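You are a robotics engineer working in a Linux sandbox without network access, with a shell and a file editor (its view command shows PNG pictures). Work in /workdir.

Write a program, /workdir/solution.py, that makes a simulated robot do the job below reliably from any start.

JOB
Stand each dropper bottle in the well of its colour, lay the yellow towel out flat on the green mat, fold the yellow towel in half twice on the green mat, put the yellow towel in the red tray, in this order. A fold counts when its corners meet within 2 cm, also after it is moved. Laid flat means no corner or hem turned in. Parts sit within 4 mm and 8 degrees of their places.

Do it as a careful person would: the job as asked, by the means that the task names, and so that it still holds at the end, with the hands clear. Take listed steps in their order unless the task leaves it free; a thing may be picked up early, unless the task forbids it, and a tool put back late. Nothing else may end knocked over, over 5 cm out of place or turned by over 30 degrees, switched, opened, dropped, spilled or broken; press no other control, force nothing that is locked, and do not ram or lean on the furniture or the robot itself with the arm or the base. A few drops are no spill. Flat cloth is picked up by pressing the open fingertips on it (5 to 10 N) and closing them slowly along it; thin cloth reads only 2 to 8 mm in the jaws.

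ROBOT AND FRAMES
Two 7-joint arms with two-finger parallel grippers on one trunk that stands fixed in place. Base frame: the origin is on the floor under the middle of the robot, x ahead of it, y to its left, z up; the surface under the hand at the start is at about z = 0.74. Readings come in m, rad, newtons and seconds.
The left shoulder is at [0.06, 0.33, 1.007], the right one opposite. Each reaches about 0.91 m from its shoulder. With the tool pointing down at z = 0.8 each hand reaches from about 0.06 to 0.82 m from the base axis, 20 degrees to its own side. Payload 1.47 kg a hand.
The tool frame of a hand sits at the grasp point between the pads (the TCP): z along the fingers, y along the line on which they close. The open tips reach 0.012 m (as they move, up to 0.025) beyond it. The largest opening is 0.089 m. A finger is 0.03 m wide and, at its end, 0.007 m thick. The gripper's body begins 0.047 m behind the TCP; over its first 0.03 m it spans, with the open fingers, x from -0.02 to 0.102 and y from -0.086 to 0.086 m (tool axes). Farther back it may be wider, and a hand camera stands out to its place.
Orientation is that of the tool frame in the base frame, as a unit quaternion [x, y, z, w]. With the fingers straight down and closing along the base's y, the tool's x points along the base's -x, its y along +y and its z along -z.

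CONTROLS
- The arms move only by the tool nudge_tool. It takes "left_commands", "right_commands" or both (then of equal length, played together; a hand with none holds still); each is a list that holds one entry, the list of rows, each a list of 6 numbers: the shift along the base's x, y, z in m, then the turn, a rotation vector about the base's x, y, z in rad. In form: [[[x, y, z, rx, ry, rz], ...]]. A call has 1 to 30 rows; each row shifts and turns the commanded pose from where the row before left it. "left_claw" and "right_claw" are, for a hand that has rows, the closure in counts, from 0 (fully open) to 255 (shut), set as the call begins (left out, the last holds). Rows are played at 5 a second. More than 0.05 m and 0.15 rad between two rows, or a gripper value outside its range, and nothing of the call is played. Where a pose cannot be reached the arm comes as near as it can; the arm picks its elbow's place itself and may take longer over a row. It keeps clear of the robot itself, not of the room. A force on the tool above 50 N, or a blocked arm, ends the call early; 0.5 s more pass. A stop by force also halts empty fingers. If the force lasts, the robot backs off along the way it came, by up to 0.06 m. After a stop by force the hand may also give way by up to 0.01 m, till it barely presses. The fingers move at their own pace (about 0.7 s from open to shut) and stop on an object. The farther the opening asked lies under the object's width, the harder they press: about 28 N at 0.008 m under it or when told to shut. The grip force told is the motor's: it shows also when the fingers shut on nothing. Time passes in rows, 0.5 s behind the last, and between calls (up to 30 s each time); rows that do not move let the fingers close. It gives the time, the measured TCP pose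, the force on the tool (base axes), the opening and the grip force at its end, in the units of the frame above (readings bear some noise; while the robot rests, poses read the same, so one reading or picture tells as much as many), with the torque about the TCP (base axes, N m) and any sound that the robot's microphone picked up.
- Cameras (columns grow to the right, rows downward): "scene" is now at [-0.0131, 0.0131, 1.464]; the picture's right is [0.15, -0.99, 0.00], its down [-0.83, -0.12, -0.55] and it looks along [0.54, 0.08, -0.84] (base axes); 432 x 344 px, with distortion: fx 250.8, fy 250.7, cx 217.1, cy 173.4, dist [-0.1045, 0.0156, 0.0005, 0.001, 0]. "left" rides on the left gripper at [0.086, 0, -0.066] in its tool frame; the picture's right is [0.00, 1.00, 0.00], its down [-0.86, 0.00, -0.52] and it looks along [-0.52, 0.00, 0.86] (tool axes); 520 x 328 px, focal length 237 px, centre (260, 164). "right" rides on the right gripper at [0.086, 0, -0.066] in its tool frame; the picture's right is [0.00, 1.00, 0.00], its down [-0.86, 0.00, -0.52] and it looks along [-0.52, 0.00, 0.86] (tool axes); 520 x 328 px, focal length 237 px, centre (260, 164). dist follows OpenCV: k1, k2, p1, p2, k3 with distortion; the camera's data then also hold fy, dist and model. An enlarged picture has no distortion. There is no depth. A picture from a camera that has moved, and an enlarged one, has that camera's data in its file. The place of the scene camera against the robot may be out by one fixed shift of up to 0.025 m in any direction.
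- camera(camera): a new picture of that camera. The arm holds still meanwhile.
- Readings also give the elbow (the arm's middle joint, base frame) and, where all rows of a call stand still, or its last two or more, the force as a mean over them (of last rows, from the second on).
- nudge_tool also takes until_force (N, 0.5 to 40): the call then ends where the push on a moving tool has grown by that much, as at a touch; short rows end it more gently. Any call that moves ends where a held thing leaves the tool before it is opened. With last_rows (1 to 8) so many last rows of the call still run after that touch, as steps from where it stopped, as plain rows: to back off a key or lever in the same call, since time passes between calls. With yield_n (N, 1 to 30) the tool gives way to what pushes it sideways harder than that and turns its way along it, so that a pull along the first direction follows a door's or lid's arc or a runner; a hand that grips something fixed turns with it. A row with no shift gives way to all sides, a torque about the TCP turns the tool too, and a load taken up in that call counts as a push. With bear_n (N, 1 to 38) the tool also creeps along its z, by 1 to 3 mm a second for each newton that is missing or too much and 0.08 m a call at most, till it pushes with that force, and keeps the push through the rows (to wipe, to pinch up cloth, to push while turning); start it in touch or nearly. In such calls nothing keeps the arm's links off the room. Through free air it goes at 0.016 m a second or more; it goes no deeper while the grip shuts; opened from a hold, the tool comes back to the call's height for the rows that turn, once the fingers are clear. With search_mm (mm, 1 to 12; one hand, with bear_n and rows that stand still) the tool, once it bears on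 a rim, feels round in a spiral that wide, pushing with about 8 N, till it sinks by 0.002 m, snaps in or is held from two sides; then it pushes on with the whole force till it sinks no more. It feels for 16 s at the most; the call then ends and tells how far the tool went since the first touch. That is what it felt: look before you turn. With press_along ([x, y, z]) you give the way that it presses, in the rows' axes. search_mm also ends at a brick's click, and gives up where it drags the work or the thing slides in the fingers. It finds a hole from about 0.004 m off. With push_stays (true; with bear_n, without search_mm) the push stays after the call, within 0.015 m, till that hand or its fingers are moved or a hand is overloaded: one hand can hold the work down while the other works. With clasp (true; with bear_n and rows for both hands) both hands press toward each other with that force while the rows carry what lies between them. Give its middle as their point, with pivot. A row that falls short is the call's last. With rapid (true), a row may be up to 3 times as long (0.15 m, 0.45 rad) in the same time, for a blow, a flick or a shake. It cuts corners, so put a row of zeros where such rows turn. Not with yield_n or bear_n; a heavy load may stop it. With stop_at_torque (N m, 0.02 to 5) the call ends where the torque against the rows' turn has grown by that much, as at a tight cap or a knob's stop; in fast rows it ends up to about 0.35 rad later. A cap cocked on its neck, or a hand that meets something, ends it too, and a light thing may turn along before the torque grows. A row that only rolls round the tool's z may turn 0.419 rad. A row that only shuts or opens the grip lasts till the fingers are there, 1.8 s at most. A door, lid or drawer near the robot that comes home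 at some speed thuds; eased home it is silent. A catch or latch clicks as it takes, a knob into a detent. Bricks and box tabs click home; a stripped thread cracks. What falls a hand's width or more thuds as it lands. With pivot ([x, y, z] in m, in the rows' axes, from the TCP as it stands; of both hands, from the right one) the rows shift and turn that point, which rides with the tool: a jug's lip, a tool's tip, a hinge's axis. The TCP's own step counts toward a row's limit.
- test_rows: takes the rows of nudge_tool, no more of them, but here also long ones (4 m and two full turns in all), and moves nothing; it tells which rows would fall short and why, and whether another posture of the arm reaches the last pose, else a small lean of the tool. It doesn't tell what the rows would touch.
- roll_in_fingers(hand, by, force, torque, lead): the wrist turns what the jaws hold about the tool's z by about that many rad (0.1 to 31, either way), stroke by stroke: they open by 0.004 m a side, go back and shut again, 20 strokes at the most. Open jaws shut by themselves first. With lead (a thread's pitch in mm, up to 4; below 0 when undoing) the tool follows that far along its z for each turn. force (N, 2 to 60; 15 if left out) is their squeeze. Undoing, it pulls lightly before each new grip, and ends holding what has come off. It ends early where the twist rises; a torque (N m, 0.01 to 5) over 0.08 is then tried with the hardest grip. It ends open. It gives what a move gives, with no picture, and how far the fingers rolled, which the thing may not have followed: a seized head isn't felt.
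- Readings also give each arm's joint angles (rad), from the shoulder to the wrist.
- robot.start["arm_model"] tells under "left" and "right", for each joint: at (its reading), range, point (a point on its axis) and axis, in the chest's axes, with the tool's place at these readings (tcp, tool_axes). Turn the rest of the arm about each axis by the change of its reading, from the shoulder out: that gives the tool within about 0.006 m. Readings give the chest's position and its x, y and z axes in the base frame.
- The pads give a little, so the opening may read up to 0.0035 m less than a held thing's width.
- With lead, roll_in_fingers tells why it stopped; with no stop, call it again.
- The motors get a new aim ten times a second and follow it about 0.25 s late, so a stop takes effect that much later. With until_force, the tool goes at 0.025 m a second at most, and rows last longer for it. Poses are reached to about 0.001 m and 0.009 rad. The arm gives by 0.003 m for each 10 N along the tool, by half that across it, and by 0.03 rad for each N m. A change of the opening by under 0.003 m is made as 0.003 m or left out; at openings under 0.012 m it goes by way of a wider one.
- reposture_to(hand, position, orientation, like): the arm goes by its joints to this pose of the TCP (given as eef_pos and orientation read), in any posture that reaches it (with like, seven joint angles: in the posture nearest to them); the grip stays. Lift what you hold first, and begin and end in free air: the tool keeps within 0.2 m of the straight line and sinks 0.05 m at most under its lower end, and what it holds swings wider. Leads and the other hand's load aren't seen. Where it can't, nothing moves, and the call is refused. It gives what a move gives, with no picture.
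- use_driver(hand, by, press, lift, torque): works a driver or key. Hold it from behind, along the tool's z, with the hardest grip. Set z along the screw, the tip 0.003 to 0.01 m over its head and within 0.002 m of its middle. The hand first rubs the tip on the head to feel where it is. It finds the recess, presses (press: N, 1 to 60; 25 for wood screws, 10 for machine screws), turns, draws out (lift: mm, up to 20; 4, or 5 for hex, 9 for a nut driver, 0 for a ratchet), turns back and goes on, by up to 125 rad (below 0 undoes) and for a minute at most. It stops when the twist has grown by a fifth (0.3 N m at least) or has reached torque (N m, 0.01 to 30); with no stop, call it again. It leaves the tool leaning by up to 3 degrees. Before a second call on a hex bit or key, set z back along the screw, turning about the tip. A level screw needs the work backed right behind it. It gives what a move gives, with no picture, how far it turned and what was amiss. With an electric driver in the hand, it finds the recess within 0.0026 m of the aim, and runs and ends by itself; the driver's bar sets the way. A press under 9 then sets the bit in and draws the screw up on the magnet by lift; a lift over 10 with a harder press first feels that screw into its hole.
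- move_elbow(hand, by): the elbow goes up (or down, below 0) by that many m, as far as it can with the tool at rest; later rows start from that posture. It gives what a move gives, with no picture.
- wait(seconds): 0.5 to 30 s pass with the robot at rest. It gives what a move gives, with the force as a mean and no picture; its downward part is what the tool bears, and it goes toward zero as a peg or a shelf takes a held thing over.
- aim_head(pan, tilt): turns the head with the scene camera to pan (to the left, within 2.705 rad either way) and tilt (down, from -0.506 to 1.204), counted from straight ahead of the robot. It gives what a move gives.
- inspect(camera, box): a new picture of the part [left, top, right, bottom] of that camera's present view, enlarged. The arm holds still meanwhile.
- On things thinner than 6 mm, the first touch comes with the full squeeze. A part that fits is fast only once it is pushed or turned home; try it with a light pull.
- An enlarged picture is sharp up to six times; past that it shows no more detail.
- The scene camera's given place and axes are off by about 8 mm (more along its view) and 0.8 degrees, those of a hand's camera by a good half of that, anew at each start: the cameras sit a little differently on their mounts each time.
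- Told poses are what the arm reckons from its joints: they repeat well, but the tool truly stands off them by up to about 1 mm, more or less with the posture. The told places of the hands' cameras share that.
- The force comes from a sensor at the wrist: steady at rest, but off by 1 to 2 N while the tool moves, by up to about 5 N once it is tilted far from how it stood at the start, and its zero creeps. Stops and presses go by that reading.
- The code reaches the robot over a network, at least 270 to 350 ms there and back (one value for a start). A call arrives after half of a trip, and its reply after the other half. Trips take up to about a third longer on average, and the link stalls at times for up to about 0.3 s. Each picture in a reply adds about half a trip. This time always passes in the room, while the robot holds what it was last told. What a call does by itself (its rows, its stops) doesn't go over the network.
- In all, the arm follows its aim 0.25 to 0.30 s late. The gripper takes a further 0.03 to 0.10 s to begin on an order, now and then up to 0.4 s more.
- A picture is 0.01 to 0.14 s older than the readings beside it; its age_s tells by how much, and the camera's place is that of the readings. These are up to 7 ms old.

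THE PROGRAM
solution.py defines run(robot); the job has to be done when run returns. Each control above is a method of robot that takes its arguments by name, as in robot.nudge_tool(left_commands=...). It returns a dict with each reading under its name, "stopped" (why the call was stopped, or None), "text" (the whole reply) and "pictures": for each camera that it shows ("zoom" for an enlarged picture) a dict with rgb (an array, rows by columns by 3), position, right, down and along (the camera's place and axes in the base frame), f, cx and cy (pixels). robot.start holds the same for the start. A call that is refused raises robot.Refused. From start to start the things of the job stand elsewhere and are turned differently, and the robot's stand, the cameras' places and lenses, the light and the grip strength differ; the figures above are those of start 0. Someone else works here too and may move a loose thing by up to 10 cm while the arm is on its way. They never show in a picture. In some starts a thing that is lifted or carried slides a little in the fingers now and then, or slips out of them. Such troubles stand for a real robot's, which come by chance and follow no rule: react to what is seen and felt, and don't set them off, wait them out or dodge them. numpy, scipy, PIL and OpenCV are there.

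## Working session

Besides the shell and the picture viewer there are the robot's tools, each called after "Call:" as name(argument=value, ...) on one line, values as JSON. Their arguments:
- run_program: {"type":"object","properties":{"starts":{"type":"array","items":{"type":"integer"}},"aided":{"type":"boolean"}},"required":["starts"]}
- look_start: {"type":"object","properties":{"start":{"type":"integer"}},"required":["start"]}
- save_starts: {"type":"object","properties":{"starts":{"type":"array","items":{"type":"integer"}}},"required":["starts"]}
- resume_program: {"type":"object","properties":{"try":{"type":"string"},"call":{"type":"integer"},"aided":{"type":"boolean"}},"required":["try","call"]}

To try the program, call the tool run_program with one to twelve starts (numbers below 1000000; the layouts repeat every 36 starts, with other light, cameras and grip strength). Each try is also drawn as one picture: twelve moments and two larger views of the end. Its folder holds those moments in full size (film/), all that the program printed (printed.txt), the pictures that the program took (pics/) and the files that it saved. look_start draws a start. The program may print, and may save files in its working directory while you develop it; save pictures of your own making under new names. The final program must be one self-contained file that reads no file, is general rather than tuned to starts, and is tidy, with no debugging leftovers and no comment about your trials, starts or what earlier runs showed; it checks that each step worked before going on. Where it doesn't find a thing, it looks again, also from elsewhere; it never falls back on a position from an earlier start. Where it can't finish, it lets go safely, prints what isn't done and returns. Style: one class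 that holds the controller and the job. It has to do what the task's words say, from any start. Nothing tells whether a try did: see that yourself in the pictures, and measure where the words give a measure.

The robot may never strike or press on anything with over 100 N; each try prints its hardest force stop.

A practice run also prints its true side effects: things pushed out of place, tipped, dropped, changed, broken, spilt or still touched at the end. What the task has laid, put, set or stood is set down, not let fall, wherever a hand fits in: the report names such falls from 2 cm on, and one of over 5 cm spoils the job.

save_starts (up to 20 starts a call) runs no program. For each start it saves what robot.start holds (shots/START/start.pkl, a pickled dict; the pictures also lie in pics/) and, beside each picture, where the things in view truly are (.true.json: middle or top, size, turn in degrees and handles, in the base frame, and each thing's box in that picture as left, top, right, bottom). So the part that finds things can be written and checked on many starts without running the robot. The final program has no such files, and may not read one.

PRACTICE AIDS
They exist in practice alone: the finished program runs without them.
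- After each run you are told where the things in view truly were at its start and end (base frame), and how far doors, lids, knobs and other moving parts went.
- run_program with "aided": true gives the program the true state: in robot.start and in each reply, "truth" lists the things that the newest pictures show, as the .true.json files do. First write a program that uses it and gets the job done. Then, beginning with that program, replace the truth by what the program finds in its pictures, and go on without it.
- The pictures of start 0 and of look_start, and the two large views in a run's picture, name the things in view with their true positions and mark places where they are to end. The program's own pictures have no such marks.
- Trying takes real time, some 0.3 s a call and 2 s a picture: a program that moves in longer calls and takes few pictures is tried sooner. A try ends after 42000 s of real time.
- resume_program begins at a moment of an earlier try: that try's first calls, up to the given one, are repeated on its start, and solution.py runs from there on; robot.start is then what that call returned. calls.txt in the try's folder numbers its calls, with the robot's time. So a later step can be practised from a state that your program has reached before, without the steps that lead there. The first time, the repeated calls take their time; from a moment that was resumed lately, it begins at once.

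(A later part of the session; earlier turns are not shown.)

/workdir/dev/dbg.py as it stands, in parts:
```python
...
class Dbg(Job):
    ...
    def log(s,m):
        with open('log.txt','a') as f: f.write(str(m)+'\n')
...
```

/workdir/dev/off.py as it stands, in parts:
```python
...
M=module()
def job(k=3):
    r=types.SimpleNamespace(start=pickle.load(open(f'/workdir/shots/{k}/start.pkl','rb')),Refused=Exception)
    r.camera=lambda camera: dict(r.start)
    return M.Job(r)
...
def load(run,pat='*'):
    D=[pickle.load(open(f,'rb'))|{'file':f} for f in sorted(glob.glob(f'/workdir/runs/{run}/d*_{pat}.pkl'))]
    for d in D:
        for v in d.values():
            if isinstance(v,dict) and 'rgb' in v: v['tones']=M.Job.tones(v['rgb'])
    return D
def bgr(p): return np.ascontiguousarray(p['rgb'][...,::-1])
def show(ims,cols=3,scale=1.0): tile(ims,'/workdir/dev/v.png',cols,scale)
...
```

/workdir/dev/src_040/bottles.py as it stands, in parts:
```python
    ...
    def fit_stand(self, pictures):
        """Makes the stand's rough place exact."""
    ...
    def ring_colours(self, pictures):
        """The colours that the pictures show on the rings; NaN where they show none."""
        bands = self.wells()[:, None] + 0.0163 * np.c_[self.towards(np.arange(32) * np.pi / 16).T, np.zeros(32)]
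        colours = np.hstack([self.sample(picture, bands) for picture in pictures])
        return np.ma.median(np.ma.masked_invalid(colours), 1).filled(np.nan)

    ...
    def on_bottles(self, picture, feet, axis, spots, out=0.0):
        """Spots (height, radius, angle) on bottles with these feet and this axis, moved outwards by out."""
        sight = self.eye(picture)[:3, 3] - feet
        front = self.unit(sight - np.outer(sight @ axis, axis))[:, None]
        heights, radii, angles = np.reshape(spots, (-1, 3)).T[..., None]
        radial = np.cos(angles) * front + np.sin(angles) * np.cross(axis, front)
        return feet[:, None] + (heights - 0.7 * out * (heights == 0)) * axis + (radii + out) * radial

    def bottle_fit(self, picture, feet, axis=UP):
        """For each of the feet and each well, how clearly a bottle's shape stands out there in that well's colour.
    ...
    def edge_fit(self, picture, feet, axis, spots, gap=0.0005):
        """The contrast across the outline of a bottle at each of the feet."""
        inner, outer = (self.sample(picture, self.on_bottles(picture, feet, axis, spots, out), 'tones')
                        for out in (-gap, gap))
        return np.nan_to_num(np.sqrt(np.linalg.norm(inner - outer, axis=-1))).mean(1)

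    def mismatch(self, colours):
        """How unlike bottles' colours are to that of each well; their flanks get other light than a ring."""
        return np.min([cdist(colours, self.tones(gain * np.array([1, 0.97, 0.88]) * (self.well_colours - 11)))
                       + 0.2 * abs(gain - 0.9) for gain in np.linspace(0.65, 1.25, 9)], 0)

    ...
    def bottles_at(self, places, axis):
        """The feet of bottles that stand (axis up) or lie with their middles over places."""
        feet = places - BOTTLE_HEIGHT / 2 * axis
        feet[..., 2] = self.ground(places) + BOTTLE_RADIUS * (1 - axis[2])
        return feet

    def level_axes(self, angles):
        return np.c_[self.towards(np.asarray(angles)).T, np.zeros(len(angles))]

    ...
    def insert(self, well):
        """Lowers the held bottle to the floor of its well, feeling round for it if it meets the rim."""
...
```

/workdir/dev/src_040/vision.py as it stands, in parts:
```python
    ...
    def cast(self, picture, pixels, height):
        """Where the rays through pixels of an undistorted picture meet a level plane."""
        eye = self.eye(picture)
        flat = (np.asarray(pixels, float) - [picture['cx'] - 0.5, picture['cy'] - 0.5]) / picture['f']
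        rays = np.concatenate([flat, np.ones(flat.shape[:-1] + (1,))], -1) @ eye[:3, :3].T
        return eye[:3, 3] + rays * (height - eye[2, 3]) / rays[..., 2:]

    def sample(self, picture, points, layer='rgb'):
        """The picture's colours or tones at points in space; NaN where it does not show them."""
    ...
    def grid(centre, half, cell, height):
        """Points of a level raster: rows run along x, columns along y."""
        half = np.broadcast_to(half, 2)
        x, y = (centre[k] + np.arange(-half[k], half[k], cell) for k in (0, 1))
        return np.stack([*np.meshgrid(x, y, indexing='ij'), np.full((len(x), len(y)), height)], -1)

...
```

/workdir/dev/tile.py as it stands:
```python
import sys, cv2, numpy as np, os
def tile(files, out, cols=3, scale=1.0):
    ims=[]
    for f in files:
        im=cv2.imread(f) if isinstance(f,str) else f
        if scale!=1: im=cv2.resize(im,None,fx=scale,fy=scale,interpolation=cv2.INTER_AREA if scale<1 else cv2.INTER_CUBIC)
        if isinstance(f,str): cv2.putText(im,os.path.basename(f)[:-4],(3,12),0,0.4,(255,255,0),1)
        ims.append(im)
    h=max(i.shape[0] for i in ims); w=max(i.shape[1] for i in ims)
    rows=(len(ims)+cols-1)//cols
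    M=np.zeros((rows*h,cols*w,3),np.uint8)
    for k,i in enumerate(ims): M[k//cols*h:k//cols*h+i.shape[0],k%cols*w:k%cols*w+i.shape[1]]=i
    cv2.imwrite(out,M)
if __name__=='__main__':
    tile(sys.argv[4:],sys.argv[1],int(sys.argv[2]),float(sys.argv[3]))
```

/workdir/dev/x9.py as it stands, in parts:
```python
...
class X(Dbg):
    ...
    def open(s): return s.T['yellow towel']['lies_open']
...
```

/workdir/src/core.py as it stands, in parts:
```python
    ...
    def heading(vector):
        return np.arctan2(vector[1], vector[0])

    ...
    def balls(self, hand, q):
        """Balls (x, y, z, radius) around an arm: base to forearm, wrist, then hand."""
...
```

```bash
cd /workdir && sed -n '/def survey_bottles/,$p' src/bottles.py | awk '/def aim_at_fallen|def fit_fallen|def find_fallen/{f=1} f' | head -220; grep -n "    def " src/bottles.py | tr -s ' ' | sed 's/(self.*//; s/def //' | tr '\n' ' '
```

```text
    def aim_at_fallen(self, well):
        """The exact foot and axis of a lying bottle, seen from above; None if it is not there."""
        foot, axis = self.fallen[well]
        middle = foot + BOTTLE_HEIGHT / 2 * axis
        if not self.look_at('left', middle, 0.26, (0, 0.6, 1.2), (SIGHT, 0.55, 0.1, 0.8)):
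            return None
        picture = self.enlarge('left', middle + np.array(list(product((-0.065, 0.065), (-0.065, 0.065), (0,)))))
        for reach, turns in ((0.026, np.arange(48) * np.pi / 24), (0.004, np.linspace(-0.12, 0.12, 13))):
            places, found = self.grid(middle, reach, reach / 16, 0).reshape(-1, 3), []
            for turned in self.level_axes(self.heading(axis) + turns):
                feet = self.bottles_at(places, turned)
                fits = self.bottle_fit(picture, feet, turned)
                score = np.sqrt(fits[:, well]) * self.edge_fit(picture, feet, turned, BOTTLE_PROFILE, reach / 30 + 0.0005) ** 2
                k = score.argmax()
                found.append((score[k], fits[[k]], places[k], feet[k], turned))
            _, fits, middle, foot, axis = max(found, key=lambda entry: entry[0])
        return (foot, axis) if self.is_bottle(well, fits) else None

    def low_pose(self, place, yaw, tilt, opening, roll=0.0):
        """The tool pose whose finger tips all but touch the table at a place."""
        pose = self.frame([*place[:2], self.ground(place) + 0.0015], yaw, tilt)
        pose = self.moved(pose, turn=roll * pose[:3, 0])
        return self.moved(pose, np.abs(pose[2, :2]) @ [0.015, 0.007] * UP - self.tip_reach(opening) * pose[:3, 2])

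    def side_grips(self, well, aims, by_ends):
        """The roomiest grips (cost, pose, opening) on a lying bottle, by its flanks or its ends, out of some aims."""
        foot, axis = self.fallen[well]
        if by_ends:
            width, opening = BOTTLE_HEIGHT, JAW_SPAN
            places = [(foot + width / 2 * axis + aside * np.cross(axis, UP), 60 * abs(aside))
                      for aside in (0, 0.004, -0.004, 0.008, -0.008)]
        else:
            width, opening = 2 * BOTTLE_RADIUS, 0.04
            places = [(foot + along * axis, 30 * abs(along - 0.026)) for along in (0.026, 0.036, 0.016, 0.008)]
        costs, poses = zip(*((cost + abs(tilt) + 3 * abs(np.sin(2 * turn)),
                              self.low_pose(place, self.heading(-axis) + turn, tilt, width))
                             for (place, cost), (turn, tilt) in product(places, aims)))
        costs += self.squeeze(self.hand_room(poses, opening, well), 0.001, 0.005)
        return [(costs[k], poses[k], opening) for k in np.argsort(costs)[:30] if costs[k] < 25]

    def fallen_plan(self, well):
        """Plans to stand a lying bottle on the mat, or else to lay it there for a better grip."""
        foot, axis = self.fallen[well]
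        tilts = (0, 0.2, -0.2, 0.35, -0.35, 0.45, -0.45, 0.6, -0.6, 0.8, 1.0)
        for upright, by_ends, aims in (
                (True, False, [(0.0, 0.9), (np.pi, -0.6)]),
                (False, False, list(product(np.radians([0, 15, -15, 180, 165, -165]), tilts))),
                (False, True, list(product(np.radians([90, -90]), tilts[:-2])))):
            options, costs = [], []
            yaws = np.radians(np.arange(-180, 180, 45) if upright else (180, 135, -135))
            for (cost, grip, opening), spot, yaw in product(self.side_grips(well, aims, by_ends), self.free_spots()[:3], yaws):
                swing = (Rotation.from_rotvec((yaw - self.heading(axis)) * UP)
                         * Rotation.from_rotvec(upright * np.pi / 2 * np.cross(axis, UP)))
                new_axis = UP if upright else self.level_axes([yaw])[0]
                rest = self.bottles_at(spot, new_axis)
                down = self.moved(grip, turn=swing.as_rotvec(), to=rest + swing.apply(grip[:3, 3] - foot))
                options.append(([self.moved(grip, 0.15 * UP), grip, self.moved(grip, 0.15 * UP),
                                 self.moved(down, 0.15 * UP), down], opening, rest, new_axis))
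                costs.append(cost + 0.3 * np.cos(yaw) + 3 * abs(spot[0] - 0.55))
            plan = options and self.plan({'left': ([option[0] for option in options], costs)})
            if plan:
                return plan, *options[plan['left']['index']]
        return None

    def push_plan(self, well):
        """Plans to push a lying bottle a little way with the shut fingers, best towards the open table."""
        foot, axis = self.fallen[well]
        middle = foot + BOTTLE_HEIGHT / 2 * axis
        goal = np.array([self.mat[0] - 0.08, np.clip(middle[1], self.mat[1] + 0.05, self.mat[1] + 0.3), middle[2]])
        aims = product(np.radians(np.arange(-180, 180, 30)), (-0.3, 0, 0.3, 0.6, 0.9), (0, 0.3, -0.3, 0.5, -0.5, 0.65, -0.65))
        hands = np.array([self.low_pose(middle, yaw, tilt, 0, roll) for yaw, tilt, roll in aims])
        paths, costs = [], []
        for way in (*self.level_axes(self.stand_yaw + np.arange(4) * np.pi / 2), axis, -axis):
            ahead = middle + (0.045 + 0.026 * abs(way @ axis)) * way
            if self.at_stand(ahead, 0) or ahead[1] > self.wall_y or ahead[0] < self.front_x + 0.05:
                continue
            runs = np.linspace(-0.03, 0.06, 4) - BOTTLE_RADIUS - 0.026 * abs(way @ axis)
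            for aside in (0, 0.006, -0.006, 0.012, -0.012):
                shifts = runs[:, None] * way + aside * np.cross(way, UP)
                starts = hands.copy()
                starts[:, :3, 3] += shifts[0]
                for start in starts[self.hand_room(starts, 0, None) > 0.001]:
                    poses = [self.moved(start, shift - shifts[0]) for shift in shifts]
                    paths.append([self.moved(start, 0.15 * UP), start, poses[-1], self.moved(poses[-1], 0.15 * UP)])
                    costs.append(self.squeeze(self.hand_room(poses, 0, well).min(), 0.001, 0.006) + np.arccos(-start[2, 2])
                                 + 60 * abs(aside) + 4 * (1 - way @ self.unit(goal - middle)))
        best = [k for k in np.argsort(costs)[:200] if costs[k] < 25]
        return best and self.plan({'left': ([paths[k] for k in best], np.take(costs, best))})

    def push_bottle(self, well, plan):
        path, (foot, axis) = plan['left']['path'], self.fallen[well]
        if not (self.enter(plan, 0) and self.move({'left': [self.moved(path[1], 0.03 * UP)]}, speed=0.1)):
            return False
        if not self.sink(0.03, 0.025):
            self.move({'left': path[2:3]}, speed=0.025, until_force=6)
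            self.fallen[well] = foot + 0.06 * self.unit((path[2] - path[1])[:3, 3]), axis
        self.leave({'left': [self.moved(self.pose('left'), 0.15 * UP)]})
        return True

    def right_bottle(self, well):
        """Takes a fallen bottle to the mat, or pushes it nearer; False if that fails."""
        found, (foot, axis) = self.aim_at_fallen(well), self.fallen.pop(well)
        if not found:
            self.refuted.append((foot + BOTTLE_HEIGHT / 2 * axis, True))
            return False
        self.fallen[well] = found
        planned = self.fallen_plan(well)
        if not planned:
            plan = self.push_plan(well)
            return self.push_bottle(well, plan) if plan else bool(self.feet)
        plan, path, opening, rest, axis = planned
        del self.fallen[well]
        if not (self.enter(plan, opening) and self.move({'left': [self.moved(path[1], 0.035 * UP)]}, speed=0.1)):
            return False
        self.sink(0.035, 0.02)
        self.stay(['left'], opening=opening - 0.025)
        self.held = (found[0] - path[1][:3, 3]) @ path[1][:3, :3]
        arrived = self.holds_bottle() and self.move({'left': [*path[2:4], self.moved(path[4], 0.012 * UP)]}, 0.15, 1)
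        if self.holds_bottle():
            self.sink(self.pose('left')[2, 3] - path[4][2, 3] + 0.008, 0.012)
        self.release_bottle(well)
        if arrived and axis[2]:
            self.feet[well] = rest
        elif arrived:
            self.fallen[well] = rest, axis
        return arrived

    def turn_of(self, well):
        """Bottles between stand and wall go first, the wells on that side last: both keep room for the hand there."""
        x, y, _ = self.feet[well] - self.stand
        return WELLS[well] @ [0.6, 1, 0] - (x > -STAND_HALF[0] - 0.02 and y > 0)

    def next_bottle(self):
        """Takes up a fallen bottle or else racks a standing one; False if none is left or it fails."""
        handy = [well for well in self.fallen if self.fallen_plan(well) or self.push_plan(well)]
        for well in [] if handy else sorted(self.feet, key=self.turn_of):
            plan = self.bottle_plan(well)
            if plan:
                return self.rack_bottle(well, plan)
        return bool(self.fallen) and self.right_bottle(min(handy or self.fallen))

    def feel_for_bottle(self, well):
        """Whether the fingers find the cap of a bottle that stands in a well."""
        grips = [self.cap_pose(self.seats()[well], yaw, tilt) for yaw, tilt in product((0, 0.7, -0.7), (0, 0.25, 0.5))]
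        costs = self.squeeze(self.hand_room(grips, CAP_OPENING, well), 0.0015, 0.005)
        plan = self.plan({'left': ([[self.moved(grip, 0.09 * UP), grip] for grip in grips], costs)})
        if not (plan and self.enter(plan, CAP_OPENING) and self.shift(['left'], -0.05 * UP, speed=0.1)):
            return False
        if not self.sink(0.04, 0.025):
            self.stay(['left'], opening=0.01)
        found = 0.014 < self.width('left') < 0.02
        self.release_bottle(well)
        return found

    def filled_wells(self):
        """The wells over which the top of a bottle of their colour is seen."""
        pictures = []
        for yaws in ((0.0, 0.3), (1.0, 0.7, 1.3)):
            if self.look_at('left', self.stand + 0.08 * UP, 0.26, yaws, (0.45, SIGHT, 0.6, 0.8)):
                pictures.append(self.enlarge('left', self.stand + 1.7 * (self.wells() - self.stand) + [[0 * UP], [0.06 * UP]]))
        filled = set()
        for (well, seat), picture in product(enumerate(self.seats()), pictures):
            feet = self.grid(seat, 0.004, 0.0005, seat[2]).reshape(-1, 3)
            fit = self.edge_fit(picture, feet, UP, BOTTLE_TOP)
            skin = self.sample(picture, self.on_bottles(picture, feet[[fit.argmax()]], UP, BOTTLE_SKIN[1:]), 'tones')
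            if fit.max() > 1.3 * np.median(fit) and self.mismatch(np.median(skin, 1))[0, well] < 0.45:
                filled.add(well)
        return filled

    def rack_bottles(self):
        """Stands all bottles in their wells, looking anew whenever something fails."""
        wells = set(range(len(WELLS)))
        for attempt in range(16):
            if not self.survey_stand():
                return False
            if self.racked == wells:
                self.racked = self.filled_wells()
                self.racked |= set(filter(self.feel_for_bottle, wells - self.racked))
            if self.racked == wells:
                return True
            self.survey_bottles(sorted(wells - self.racked), attempt > 0)
            if not self.feet and not self.fallen:
                self.racked |= set(filter(self.feel_for_bottle, wells - self.racked))
                self.refuted = []
            for _ in range(len(wells) + 6):
                if not self.next_bottle():
                    break
            self.held = None
            self.rise(['left'])
        return False
4: wells 9: ring_map 14: mean(image, inner, outer): 23: spot_stand 42: ring_fit 49: fit_stand 51: misfit(values, gap): 61: ring_colours 67: at_stand 70: on_bottles 78: bottle_fit 93: edge_fit 99: mismatch 104: ground 107: bottles_at 113: level_axes 116: spot_bottles 134: unlike_rings 138: check_stand 151: survey_stand 159: bottle_views 172: survey_bottles 188: seats 191: cap_pose 196: obstacles 205: hand_boxes 215: hand_room 225: headroom 229: bottle_plan 233: easiest(place, tilt, yaws, count): 253: is_bottle 258: aim_at_bottle 271: holds_bottle 274: held_foot 277: aim_at_well 290: sink 295: insert 319: release_bottle 326: free_spots 332: set_bottle_down 344: rack_bottle 367: aim_at_fallen 385: low_pose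 391: side_grips 407: fallen_plan 431: push_plan 456: push_bottle 466: right_bottle 494: turn_of 499: next_bottle 508: feel_for_bottle 521: filled_wells 536: rack_bottles 
```

```bash
cd /workdir && grep -B2 "leant" runs/037_start41/log.txt | cut -c1-140 | head -5; sed -n '/def at_stand/,/def seats/p;/def is_bottle/,/def holds_bottle/p;/def rack_bottle(/,/def aim_at_fallen/p' src/bottles.py; grep -v "well shift\|touch after\| aim [a-z]* err" runs/037_start60/log.txt | sed 's/t=[0-9]* r=[0-9]*//' | cut -c1-210 | sed -n '3,26p'
```

```text
   plan FAILED [('left', 42)]
[394 t=696 r=2888] aim red err [-1.1, -1.2] moved [-1.5, -2.3] tilt 0.19
   (397 nudge_tool) the left forearm leant on something, up to 49 N / stopped in row 14 (left hand): the arm was blocked (forearm on somethi
   (398 nudge_tool) the left forearm leant on something, up to 18 N
   (399 nudge_tool) the left forearm leant on something, up to 13 N
    def at_stand(self, points, margin):
        return (self.beyond(points, self.stand, self.stand_yaw, STAND_HALF) < margin).all(-1)

    def on_bottles(self, picture, feet, axis, spots, out=0.0):
        """Spots (height, radius, angle) on bottles with these feet and this axis, moved outwards by out."""
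        sight = self.eye(picture)[:3, 3] - feet
        front = self.unit(sight - np.outer(sight @ axis, axis))[:, None]
        heights, radii, angles = np.reshape(spots, (-1, 3)).T[..., None]
        radial = np.cos(angles) * front + np.sin(angles) * np.cross(axis, front)
        return feet[:, None] + (heights - 0.7 * out * (heights == 0)) * axis + (radii + out) * radial

    def bottle_fit(self, picture, feet, axis=UP):
        """For each of the feet and each well, how clearly a bottle's shape stands out there in that well's colour.

        The faintest side counts less for a standing bottle, whose foot mirrors the table.
        """
        skin, around = (self.sample(picture, self.on_bottles(picture, feet, axis, spots, out), 'tones')
                        for spots, out in ((BOTTLE_SKIN, 0.0), (BOTTLE_OUTLINE, 0.003)))
        colours = np.median(skin, 1)
        within, without = (np.linalg.norm(tones - colours[:, None], axis=-1).reshape(len(feet), 4, -1)
                           for tones in (skin, around))
        within = within.mean(2, keepdims=True)
        sides = np.nan_to_num((without - within) / (without + within + 0.15)).mean(2)
        shape = sides.mean(1) + (0.5 - 0.3 * axis[2]) * (sides.min(1) - sides.mean(1))
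        return np.nan_to_num(np.maximum(shape, 0)[:, None] / (1 + (self.mismatch(colours) / 0.38) ** 4))

    def edge_fit(self, picture, feet, axis, spots, gap=0.0005):
        """The contrast across the outline of a bottle at each of the feet."""
        inner, outer = (self.sample(picture, self.on_bottles(picture, feet, axis, spots, out), 'tones')
                        for out in (-gap, gap))
        return np.nan_to_num(np.sqrt(np.linalg.norm(inner - outer, axis=-1))).mean(1)

    def mismatch(self, colours):
        """How unlike bottles' colours are to that of each well; their flanks get other light than a ring."""
        return np.min([cdist(colours, self.tones(gain * np.array([1, 0.97, 0.88]) * (self.well_colours - 11)))
                       + 0.2 * abs(gain - 0.9) for gain in np.linspace(0.65, 1.25, 9)], 0)

    def ground(self, places):
        return np.where(self.on_mat(places), self.mat_z, self.table_z)

    def bottles_at(self, places, axis):
        """The feet of bottles that stand (axis up) or lie with their middles over places."""
        feet = places - BOTTLE_HEIGHT / 2 * axis
        feet[..., 2] = self.ground(places) + BOTTLE_RADIUS * (1 - axis[2])
        return feet

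    def level_axes(self, angles):
        return np.c_[self.towards(np.asarray(angles)).T, np.zeros(len(angles))]

    def spot_bottles(self, fits, places, axes, wells):
        """Notes where the bottles stand or lie, given fits by axis, place and well; True if all are beyond doubt."""
        for place, lying in self.refuted:
            fits[np.ix_(axes[:, 2] != lying, np.linalg.norm((places - place)[:, :2], axis=1) < 0.025)] *= 0.5
        self.feet, self.fallen, sure = {}, {}, 0
        while fits.max() > 0.08:
            i, j, k = np.unravel_index(fits.argmax(), fits.shape)
            sure += fits.max() > 0.17
            foot = self.bottles_at(places[j], axes[i])
            if axes[i, 2]:
                self.feet[wells[k]] = foot
            else:
                self.fallen[wells[k]] = foot, axes[i]
            for along in (-0.025, 0.0, 0.025):
                fits[:, np.linalg.norm((places - places[j] - along * axes[i])[:, :2], axis=1) < 0.023] = 0
            fits[..., k] = 0
        return sure == len(wells)

    def unlike_rings(self, pictures):
        """For each ring, how far its colour in the pictures is from that of its well."""
        return np.linalg.norm(self.tones(self.ring_colours(pictures)) - self.tones(self.well_colours), axis=1)

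    def check_stand(self):
        """Looks closely at the stand, and reads its wells' colours the first time; False if it is not there."""
        pictures = []
        for yaws, tilts in (((0, 0.4), (SIGHT, 0.55, 0.8)), ((1.0, 0.6, 1.4), (0.7, 0.9, 0.5))):
            if self.look_at('left', self.stand + 0.04 * UP, 0.25, yaws, tilts):
                pictures.append(self.enlarge('left', self.stand + 1.6 * (self.wells() - self.stand)))
        if not pictures or (self.well_colours is None and not self.spot_stand(pictures, 4.5)):
            return False
        self.fit_stand(pictures)
        if self.well_colours is None:
            self.well_colours = self.ring_colours(pictures)
        return np.median(self.unlike_rings(pictures)) < 0.25 + 0.01 * len(self.racked)

    def survey_stand(self):
        """Finds the stand, also where it has been moved."""
        if self.stand is not None and self.check_stand():
            return True
        return any(self.look_at('left', [*(self.mat + offset), self.table_z], 0.34, (0, 0.4), (SIGHT, 0.55, 0.8))
                   and self.spot_stand([self.shoot('left')], 1.5) and self.check_stand()
                   for offset in ((0.1, 0.25), (-0.1, 0.25), (0.25, 0.15), (0.0, 0.0)))

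    def bottle_views(self):
        """Pictures of the table from place after place, first of the corner in which the bottles belong."""
        side = (1.4, 1.1, 0.8), (0.8, 0.6, 1.0)
        near = (0.3, 0.0, 0.7), (0.8, 0.6, 1.0)
        over = (0, 0.4), (SIGHT, 0.1, 0.55)
        for offset, distance, aims in (
                ((-0.06, 0.3), 0.36, side), ((-0.08, 0.28), 0.33, near), ((0.08, 0.37), 0.3, near),
                ((-0.1, 0.3), 0.34, over), ((0.06, 0.38), 0.32, side), ((-0.18, 0.3), 0.3, side),
                ((0.15, 0.4), 0.3, over), ((0.0, 0.05), 0.36, near), ((0.0, 0.05), 0.36, side),
                ((0.28, 0.25), 0.34, over), ((0.25, 0.3), 0.34, side), ((0.25, 0.0), 0.36, near)):
            if self.look_at('left', [*(self.mat + offset), self.table_z + 0.03], distance, *aims):
                yield self.shoot('left')

    def survey_bottles(self, wells, fallen_too):
        """Looks for the bottles of these wells, from more and more places while some are missing."""
        axes = np.r_[[UP], self.level_axes(np.arange(16 * fallen_too) * np.pi / 8)]
        places = self.grid(self.mat + [0.08, 0.15], 0.33, 0.0035, self.table_z).reshape(-1, 3)
        places = places[~self.at_stand(places, 0.008) & (places[:, 1] < self.wall_y - 0.008) & (places[:, 0] > self.front_x)]
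        fits, sightings = np.zeros((len(axes), len(places), len(wells))), np.full((len(places), 1), 0.7)
        for count, picture in enumerate(self.bottle_views(), 1):
            seen = np.flatnonzero(self.in_sight(picture, places) & self.in_sight(picture, places + 0.05 * UP))
            sightings[seen] += 1
            for (k, axis), part in product(enumerate(axes), np.array_split(seen, 8)):
                fits[k, part] += self.bottle_fit(picture, self.bottles_at(places[part], axis), axis)[:, wells]
            if count > 3 and self.spot_bottles(fits / sightings, places, axes, wells):
                return

    # ---------------------------------------------------- handling the bottles

    def seats(self):
    def is_bottle(self, well, fits):
        """Whether the best of these fits is good enough for the bottle of a well, and not rather another's."""
        best = fits[fits[:, well].argmax()]
        return best[well] > max(0.2, 0.8 * np.delete(best, list(self.racked)).max())

    def aim_at_bottle(self, well):
        """The exact foot of a bottle below the hand; None if it is no longer there."""
        foot = self.feet[well]
        picture = self.enlarge('left', foot + np.array(list(product((-0.036, 0.036), (-0.036, 0.036), (0, 0.08)))))
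        feet = self.bottles_at(self.grid(foot, 0.018, 0.001, 0).reshape(-1, 3), UP)
        fits = self.bottle_fit(picture, feet)
        if not self.is_bottle(well, fits):
            return None
        spots = np.r_[BOTTLE_TOP, BOTTLE_FLANKS]
        foot = feet[np.argmax(fits[:, well] + 2 * self.edge_fit(picture, feet, UP, spots, 0.001))]
        feet = self.grid(foot, 0.002, 0.0001, foot[2]).reshape(-1, 3)
        return feet[self.edge_fit(picture, feet, UP, spots, 0.0004).argmax()]

    def holds_bottle(self):
    def rack_bottle(self, well, plan):
        """Takes a bottle to its well; False if that fails on the way."""
        if not self.enter(plan, CAP_OPENING):
            return False
        path, foot = plan['left']['path'], self.aim_at_bottle(well)
        if foot is not None:
            grip, lifted = (self.moved(pose, foot - self.feet[well]) for pose in path[1:3])
            if self.move({'left': [self.moved(grip, 0.03 * UP), grip]}, speed=0.1, settle=1):
                self.stay(['left'], opening=0.01)
                self.held = (foot - self.pose('left')[:3, 3]) @ self.pose('left')[:3, :3] * [1, 0, 1]
        if not self.holds_bottle():
            self.refuted.append((self.feet[well], False))
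            return False
        del self.feet[well]
        if (self.move({'left': [lifted, path[3]]}, speed=0.2, settle=1) and self.holds_bottle()
                and self.aim_at_well(well, 0.006) and self.insert(well)):
            self.racked.add(well)
            self.release_bottle(well)
            return True
        if self.holds_bottle():
            self.set_bottle_down(well)
        return False

    def aim_at_fallen(self, well):
[53 ] found 11+0/11 {'blue': 3, 'orange': 2, 'purple': 3, 'black': 1, 'white': 1, 'pink': 1, 'green': 3, 'yellow': 2, 'red': 2, 'teal': 1, 'brown': 1}{}
   (147 nudge_tool) stopped in row 5 (left hand): the held thing left the tool; the commanded pose is now the measured one
[147 ] FAILED brown (array([0.391, 0.424, 0.753]), 90) | l [0.427, 0.483, 0.951] F[-0.2, 0.3, 0.1] w0.0091
[151 ] stand True ([0.12, 0.275], np.float64(-0.001))
[163 ] found 4+1/5 {'blue': 3, 'orange': 2, 'red': 4, 'teal': 1}{'brown': ([0.393, 0.431, 0.754], (array([0.391, 0.424, 0.753]), 90))}
[163 ]   fallen plan brown upright 0.0 opening 0.04 cost 0.3
[165 ] aim fallen brown NONE {'name': 'brown dropper bottle', 'centre': [0.391, 0.424, 0.753], 'size': [0.025, 0.025, 0.077], 'yaw': -30.0, 'tilt': 90, 'foot_top_z': [0.738, 0.767]}
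[165 ] righted brown False standing False
[171 ] stand True ([0.12, 0.275], np.float64(-0.001))
   plan FAILED [('left', 9)]
   plan FAILED [('left', 9)]
[197 ] found 4+1/5 {'blue': 0, 'orange': 2, 'teal': 1, 'red': 1}{'brown': ([0.414, 0.449, 0.754], (array([0.391, 0.424, 0.753]), 90))}
   plan FAILED [('left', 24)]
[197 ]   fallen plan brown upright 0.0 opening 0.04 cost 2.3
[200 ] aim fallen brown NONE {'name': 'brown dropper bottle', 'centre': [0.391, 0.424, 0.753], 'size': [0.025, 0.025, 0.077], 'yaw': -30.0, 'tilt': 90, 'foot_top_z': [0.738, 0.767]}
[200 ] righted brown False standing False
[205 ] stand True ([0.12, 0.275], np.float64(-0.002))
   plan FAILED [('left', 9)]
   plan FAILED [('left', 9)]
[229 ] found 4+1/5 {'blue': 0, 'orange': 2, 'teal': 1, 'red': 1}{'brown': ([0.309, 0.529, 0.754], (array([0.391, 0.424, 0.753]), 90))}
[229 ]   fallen plan brown upright 1.0 opening 0.04 cost 2.9
   (230 reposture_to) stopped (left hand): the force on the tool passed its limit at 62 N (the readings are from after the stop); the commanded pose is 
   (231 nudge_tool) stopped in row 3 (left hand): the force on the tool passed its limit at 57 N (the readings are from after the stop); the commanded
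[231 ] aim fallen brown NONE {'name': 'brown dropper bottle', 'centre': [0.391, 0.424, 0.753], 'size': [0.025, 0.025, 0.077], 'yaw': -30.0, 'tilt': 90, 'foot_top_z': [0.738, 0.767]}
```

```bash
cd /workdir/dev && cat > b13.py <<'EOF'
from off import *
D=load('037_start60','zoom'); j=job(24); d0=D[0]; j.mat=d0['mat']; j.mount=d0['mount']; j.mat_size=np.array([.36,.36]); j.mat_yaw=0.; j.stand=np.array([*(j.mat+[.12,.275]),.74]); j.stand_yaw=0.
j.fit_stand([D[0]['pic'],D[1]['pic']]); j.well_colours=j.ring_colours([D[0]['pic'],D[1]['pic']]); ims=[]
for d in D:
    if d['n'] not in (165,200): continue
    p=d['pic']; ims.append(cv2.resize(bgr(p),None,fx=1,fy=1)); mid=np.array([0.391,0.424,0.753]); R=[]
    places=j.grid(mid,0.006,0.001,0).reshape(-1,3)
    for ax in j.level_axes(np.arange(48)*np.pi/24):
        feet=j.bottles_at(places,ax); f=j.bottle_fit(p,feet,ax); e=j.edge_fit(p,feet,ax,M.BOTTLE_PROFILE,0.0014); s=np.sqrt(f[:,2])*e**2; k=s.argmax(); R.append((s[k],np.degrees(j.heading(ax)),places[k],f[k],e[k],feet[k],ax))
    R.sort(key=lambda r:-r[0])
    for r in R[:3]: print(d['n'],np.round(r[0],3),round(r[1]),r[2],np.round(r[3],2),round(r[4],2))
    r=R[0]; sk=j.sample(p,j.on_bottles(p,r[5][None],r[6],M.BOTTLE_SKIN),'tones'); print(j.mismatch(np.median(sk,1)).round(2))
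show(ims,2)
EOF
python3 b13.py; grep "^(\(39[3-9]\|400\)," ../runs/037_start41/joints.txt | python3 -c "
import sys
sys.path.insert(0,'.')
from off import *
j=job(5)
for l in sys.stdin:
    n,c,o,k=eval(l); b=j.balls('left',np.array(o['left_joint angles'])[None])[0]; print(n,c,o['left_eef_pos'],o['left_elbow'],np.round(o['left_joint angles'],2),'maxy',np.round((b[:,1]+b[:,3])[5:14],3),k.get('left_commands'))"; grep survey ../runs/037_start41/log.txt
```

```text
165 0.086 -120 [0.391 0.425 0.   ] [0.03 0.05 0.12 0.06 0.01 0.   0.   0.01 0.01 0.01 0.01] 0.5
165 0.072 -112 [0.389 0.427 0.   ] [0.06 0.09 0.19 0.11 0.03 0.   0.   0.02 0.01 0.01 0.02] 0.41
165 0.065 60 [0.39  0.429 0.   ] [0.1  0.15 0.31 0.18 0.04 0.01 0.   0.04 0.01 0.02 0.03] 0.34
[[0.48 0.42 0.21 0.38 0.63 0.97 1.12 0.65 0.82 0.73 0.67]]
200 0.087 -120 [0.391 0.424 0.   ] [0.05 0.05 0.13 0.08 0.02 0.   0.   0.02 0.01 0.01 0.01] 0.5
200 0.073 -112 [0.39  0.429 0.   ] [0.08 0.1  0.24 0.15 0.03 0.01 0.   0.03 0.01 0.02 0.02] 0.39
200 0.06 60 [0.39  0.429 0.   ] [0.12 0.12 0.25 0.19 0.04 0.01 0.   0.03 0.01 0.02 0.02] 0.34
[[0.45 0.43 0.24 0.35 0.62 0.97 1.11 0.65 0.82 0.74 0.68]]
393 nudge_tool [0.2221, 0.2405, 0.9095] [-0.1489, 0.1691, 1.1459] [-0.52 -1.21  0.77  2.81  0.65  1.65 -0.29] maxy [0.229 0.291 0.246 0.226 0.279 0.321 0.268 0.285 0.285] (7, [-0.307, -0.123, -0.001, 0.002, 0.202, -0.002])
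395 nudge_tool [0.2192, 0.2371, 0.8185] [-0.124, 0.2341, 1.2197] [-0.29 -0.88  0.87  2.99  0.75  1.18 -0.13] maxy [0.294 0.356 0.297 0.261 0.301 0.331 0.277 0.282 0.282] (7, [-0.002, -0.003, -0.091, -0.002, 0.006, 0.004])
396 nudge_tool [0.2192, 0.2371, 0.8185] [-0.124, 0.2341, 1.2197] [-0.29 -0.88  0.86  2.99  0.75  1.18 -0.13] maxy [0.294 0.357 0.297 0.261 0.301 0.331 0.277 0.282 0.282] (1, [0.0, 0.0, 0.0, 0.0, 0.0, 0.0])
397 nudge_tool [0.5196, 0.3449, 0.9517] [0.146, 0.3671, 1.2899] [-0.81  0.17  0.78  1.92 -0.02  1.28  0.56] maxy [0.427 0.508 0.492 0.428 0.457 0.475 0.421 0.418 0.411] (15, [0.36, 0.129, 0.131, -0.001, -0.004, 0.692])
398 nudge_tool [0.5204, 0.3451, 0.9514] [0.146, 0.3671, 1.2899] [-0.81  0.17  0.78  1.92 -0.02  1.28  0.56] maxy [0.427 0.508 0.492 0.428 0.457 0.475 0.42  0.417 0.41 ] (1, [0.0, 0.0, -0.002, 0.0, 0.0, 0.0])
399 nudge_tool [0.503, 0.0859, 0.8342] [0.2371, 0.3461, 1.2459] [-0.31  0.51  0.83  1.96 -0.24  0.95  1.2 ] maxy [0.406 0.475 0.411 0.304 0.277 0.251 0.207 0.159 0.151] (13, [-0.017, -0.259, -0.116, 0.0, 0.0, 0.0])
400 nudge_tool [0.5032, 0.0864, 0.8205] [0.2439, 0.3461, 1.2409] [-0.29  0.53  0.8   1.96 -0.26  0.92  1.21] maxy [0.405 0.475 0.41  0.303 0.277 0.251 0.207 0.158 0.151] (11, [0.0, 0.0, -0.026, 0.0, 0.0, 0.0])
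[33 t=60 r=292] survey True [0.41, 0.025] 0.474 -0.229
```

View /workdir/dev/v.png

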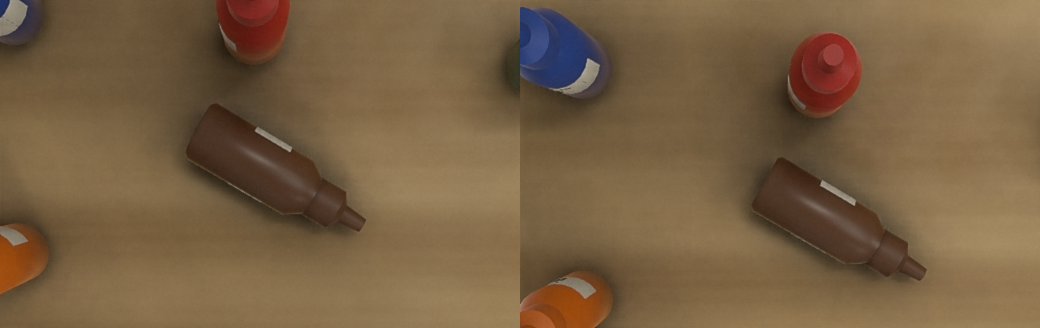

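```bash
cd /workdir/dev && sed -n '/def play(/,/def move(/p' ../src/core.py; sed -n '/def bottle_plan/,/def is_bottle/p;/def set_bottle_down/,/def rack_bottle(/p' ../src/bottles.py; cat > b14.py <<'EOF'
from off import *
import re
D=load('037_start60','zoom'); j=job(24); d0=D[0]; j.mat=d0['mat']; j.mount=d0['mount']; j.mat_size=np.array([.36,.36]); j.mat_yaw=0.; j.stand=np.array([*(j.mat+[.12,.275]),.74]); j.stand_yaw=0.
j.fit_stand([D[0]['pic'],D[1]['pic']]); j.well_colours=j.ring_colours([D[0]['pic'],D[1]['pic']])
ns=[int(x) for x in re.findall(r'\[(\d+) t.*aim fallen',open('../runs/037_start60/log.txt').read())]
for d in D:
    if d['n'] not in ns[:9]: continue
    p=d['pic']; middle=j.cast(p,np.array([[260.,164]]),0.7525)[0]; axis=np.array([1.,0,0]); well=2
    for reach, turns in ((0.026, np.arange(48) * np.pi / 24), (0.004, np.linspace(-0.12, 0.12, 13))):
        places, found = j.grid(middle, reach, reach / 16, 0).reshape(-1, 3), []
        for turned in j.level_axes(j.heading(axis) + turns):
            feet = j.bottles_at(places, turned); fits = j.bottle_fit(p, feet, turned); e=j.edge_fit(p, feet, turned, M.BOTTLE_PROFILE, reach / 30 + 0.0005)
            score = np.sqrt(fits[:, well]) * e ** 2; k = score.argmax(); found.append((score[k], fits[[k]], places[k], feet[k], turned,e[k]))
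        sc, fits, middle, foot, axis, e = max(found, key=lambda entry: entry[0])
    print(d['n'],middle[:2],round(np.degrees(j.heading(axis))),'score %.3f fit %.2f edge %.2f'%(sc,fits[0,2],e),fits.argmax())
EOF
python3 b14.py
```

```text
    def play(self, rows, opening=None, **options):
        """Plays rows for one or both hands; False if a call was cut short."""
        for first in range(0, len(next(iter(rows.values()))), 30):
            arguments = dict(options)
            for hand in rows:
                arguments[hand + '_commands'] = [np.asarray(rows[hand][first:first + 30], float).tolist()]
                if opening is not None:
                    arguments[hand + '_claw'] = int(np.clip(round(255 * (1 - opening / JAW_SPAN)), 0, 255))
            reply = self.call('nudge_tool', **arguments)
            if reply['stopped'] or 'out of reach' in reply['text']:
                return False
        return True

    def shun_wall(self, path):
        """Swings the left elbow inwards first where a path would take it close to the wall."""
        pose, posture, steps = self.pose('left'), self.joints('left')[None], []
        while len(steps) < 14:
            trail, _ = self.follow('left', posture, np.array([[pose, *path]]))
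            if self.elbow_room(self.balls('left', trail)).min() > (0.025 if steps else 0.005):
                for posture in steps if pose[2, 3] < self.table_z + 0.22 else steps[-1:]:
                    self.reposture('left', pose, posture)
                return
            posture = self.inverse('left', self.inverse('left', posture, pose[None], 1.2, rounds=1)[0], pose[None])[0]
            steps.append(posture[0])

    def move(self, paths, speed=0.24, settle=0, **options):
    def bottle_plan(self, well):
        """Plans to lift a bottle by its cap and to lower it into its well."""
        foot, seat, height = self.feet[well], self.seats()[well], self.headroom(well)

        def easiest(place, tilt, yaws, count):
            rooms = self.hand_room([self.cap_pose(place, yaw, tilt) for yaw in yaws], CAP_OPENING, well)
            return sorted(zip(self.squeeze(rooms, 0.0015, 0.005) + 0.15 * np.abs(yaws), yaws))[:count]

        for tilts, spacing, picks, drops in (((0.0, 0.25, 0.5), 30, 7, 2), ((-0.4, -0.2, 0.12, 0.38, 0.6), 20, 12, 7)):
            paths, costs = [], []
            for tilt in tilts:
                for (pick_cost, pick), (drop_cost, drop) in product(
                        easiest(foot, tilt, np.radians(np.arange(-180, 180, spacing)), picks),
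                        easiest(seat, tilt, np.radians([0, 40, -40, 80, -80, -105, -130]), drops)):
                    paths.append([self.cap_pose(foot, pick, tilt, height - 0.04), self.cap_pose(foot, pick, tilt),
                                  self.cap_pose(foot, pick, tilt, height),
                                  self.cap_pose(seat, drop, tilt, height - seat[2] + self.table_z),
                                  self.cap_pose(seat, drop, tilt)])
                    costs.append(pick_cost + drop_cost + 1.5 * abs(tilt))
            plan = self.plan({'left': (paths, costs)})
            if plan:
                return plan
        return None

    def is_bottle(self, well, fits):
    def set_bottle_down(self, well):
        """Stands the held bottle on a free spot of the mat, to take it anew."""
        self.shift(['left'], (self.table_z + self.headroom(well) - self.held_foot()[2]) * UP, speed=0.1)
        pose, foot = self.pose('left'), self.held_foot()
        for spot in sorted(self.free_spots(), key=lambda spot: abs(spot[0] - 0.55)):
            path = [self.moved(pose, spot - foot + height * UP) for height in (foot[2] - spot[2], 0.015)]
            if self.follow('left', self.joints('left')[None], np.array([[pose, *path]]))[1][0] < 0.002:
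                self.move({'left': path}, speed=0.15)
                break
        self.sink(self.held_foot()[2] - self.table_z + 0.01, 0.012)
        self.release_bottle(well)

    def rack_bottle(self, well, plan):
165 [0.3908 0.425 ] -120 score 0.077 fit 0.12 edge 0.47 2
200 [0.3942 0.4356] 58 score 0.057 fit 0.31 edge 0.32 2
270 [0.3906 0.4246] -120 score 0.079 fit 0.14 edge 0.46 2
337 [0.4308 0.584 ] 0 score 0.011 fit 0.05 edge 0.22 0
376 [0.2961 0.4102] 93 score 0.018 fit 0.08 edge 0.25 0
416 [0.3909 0.4251] -120 score 0.089 fit 0.14 edge 0.49 2
536 [0.3021 0.4025] 106 score 0.015 fit 0.05 edge 0.25 0
574 [ 0.7044 -0.0436] 107 score 0.026 fit 0.08 edge 0.31 0
```

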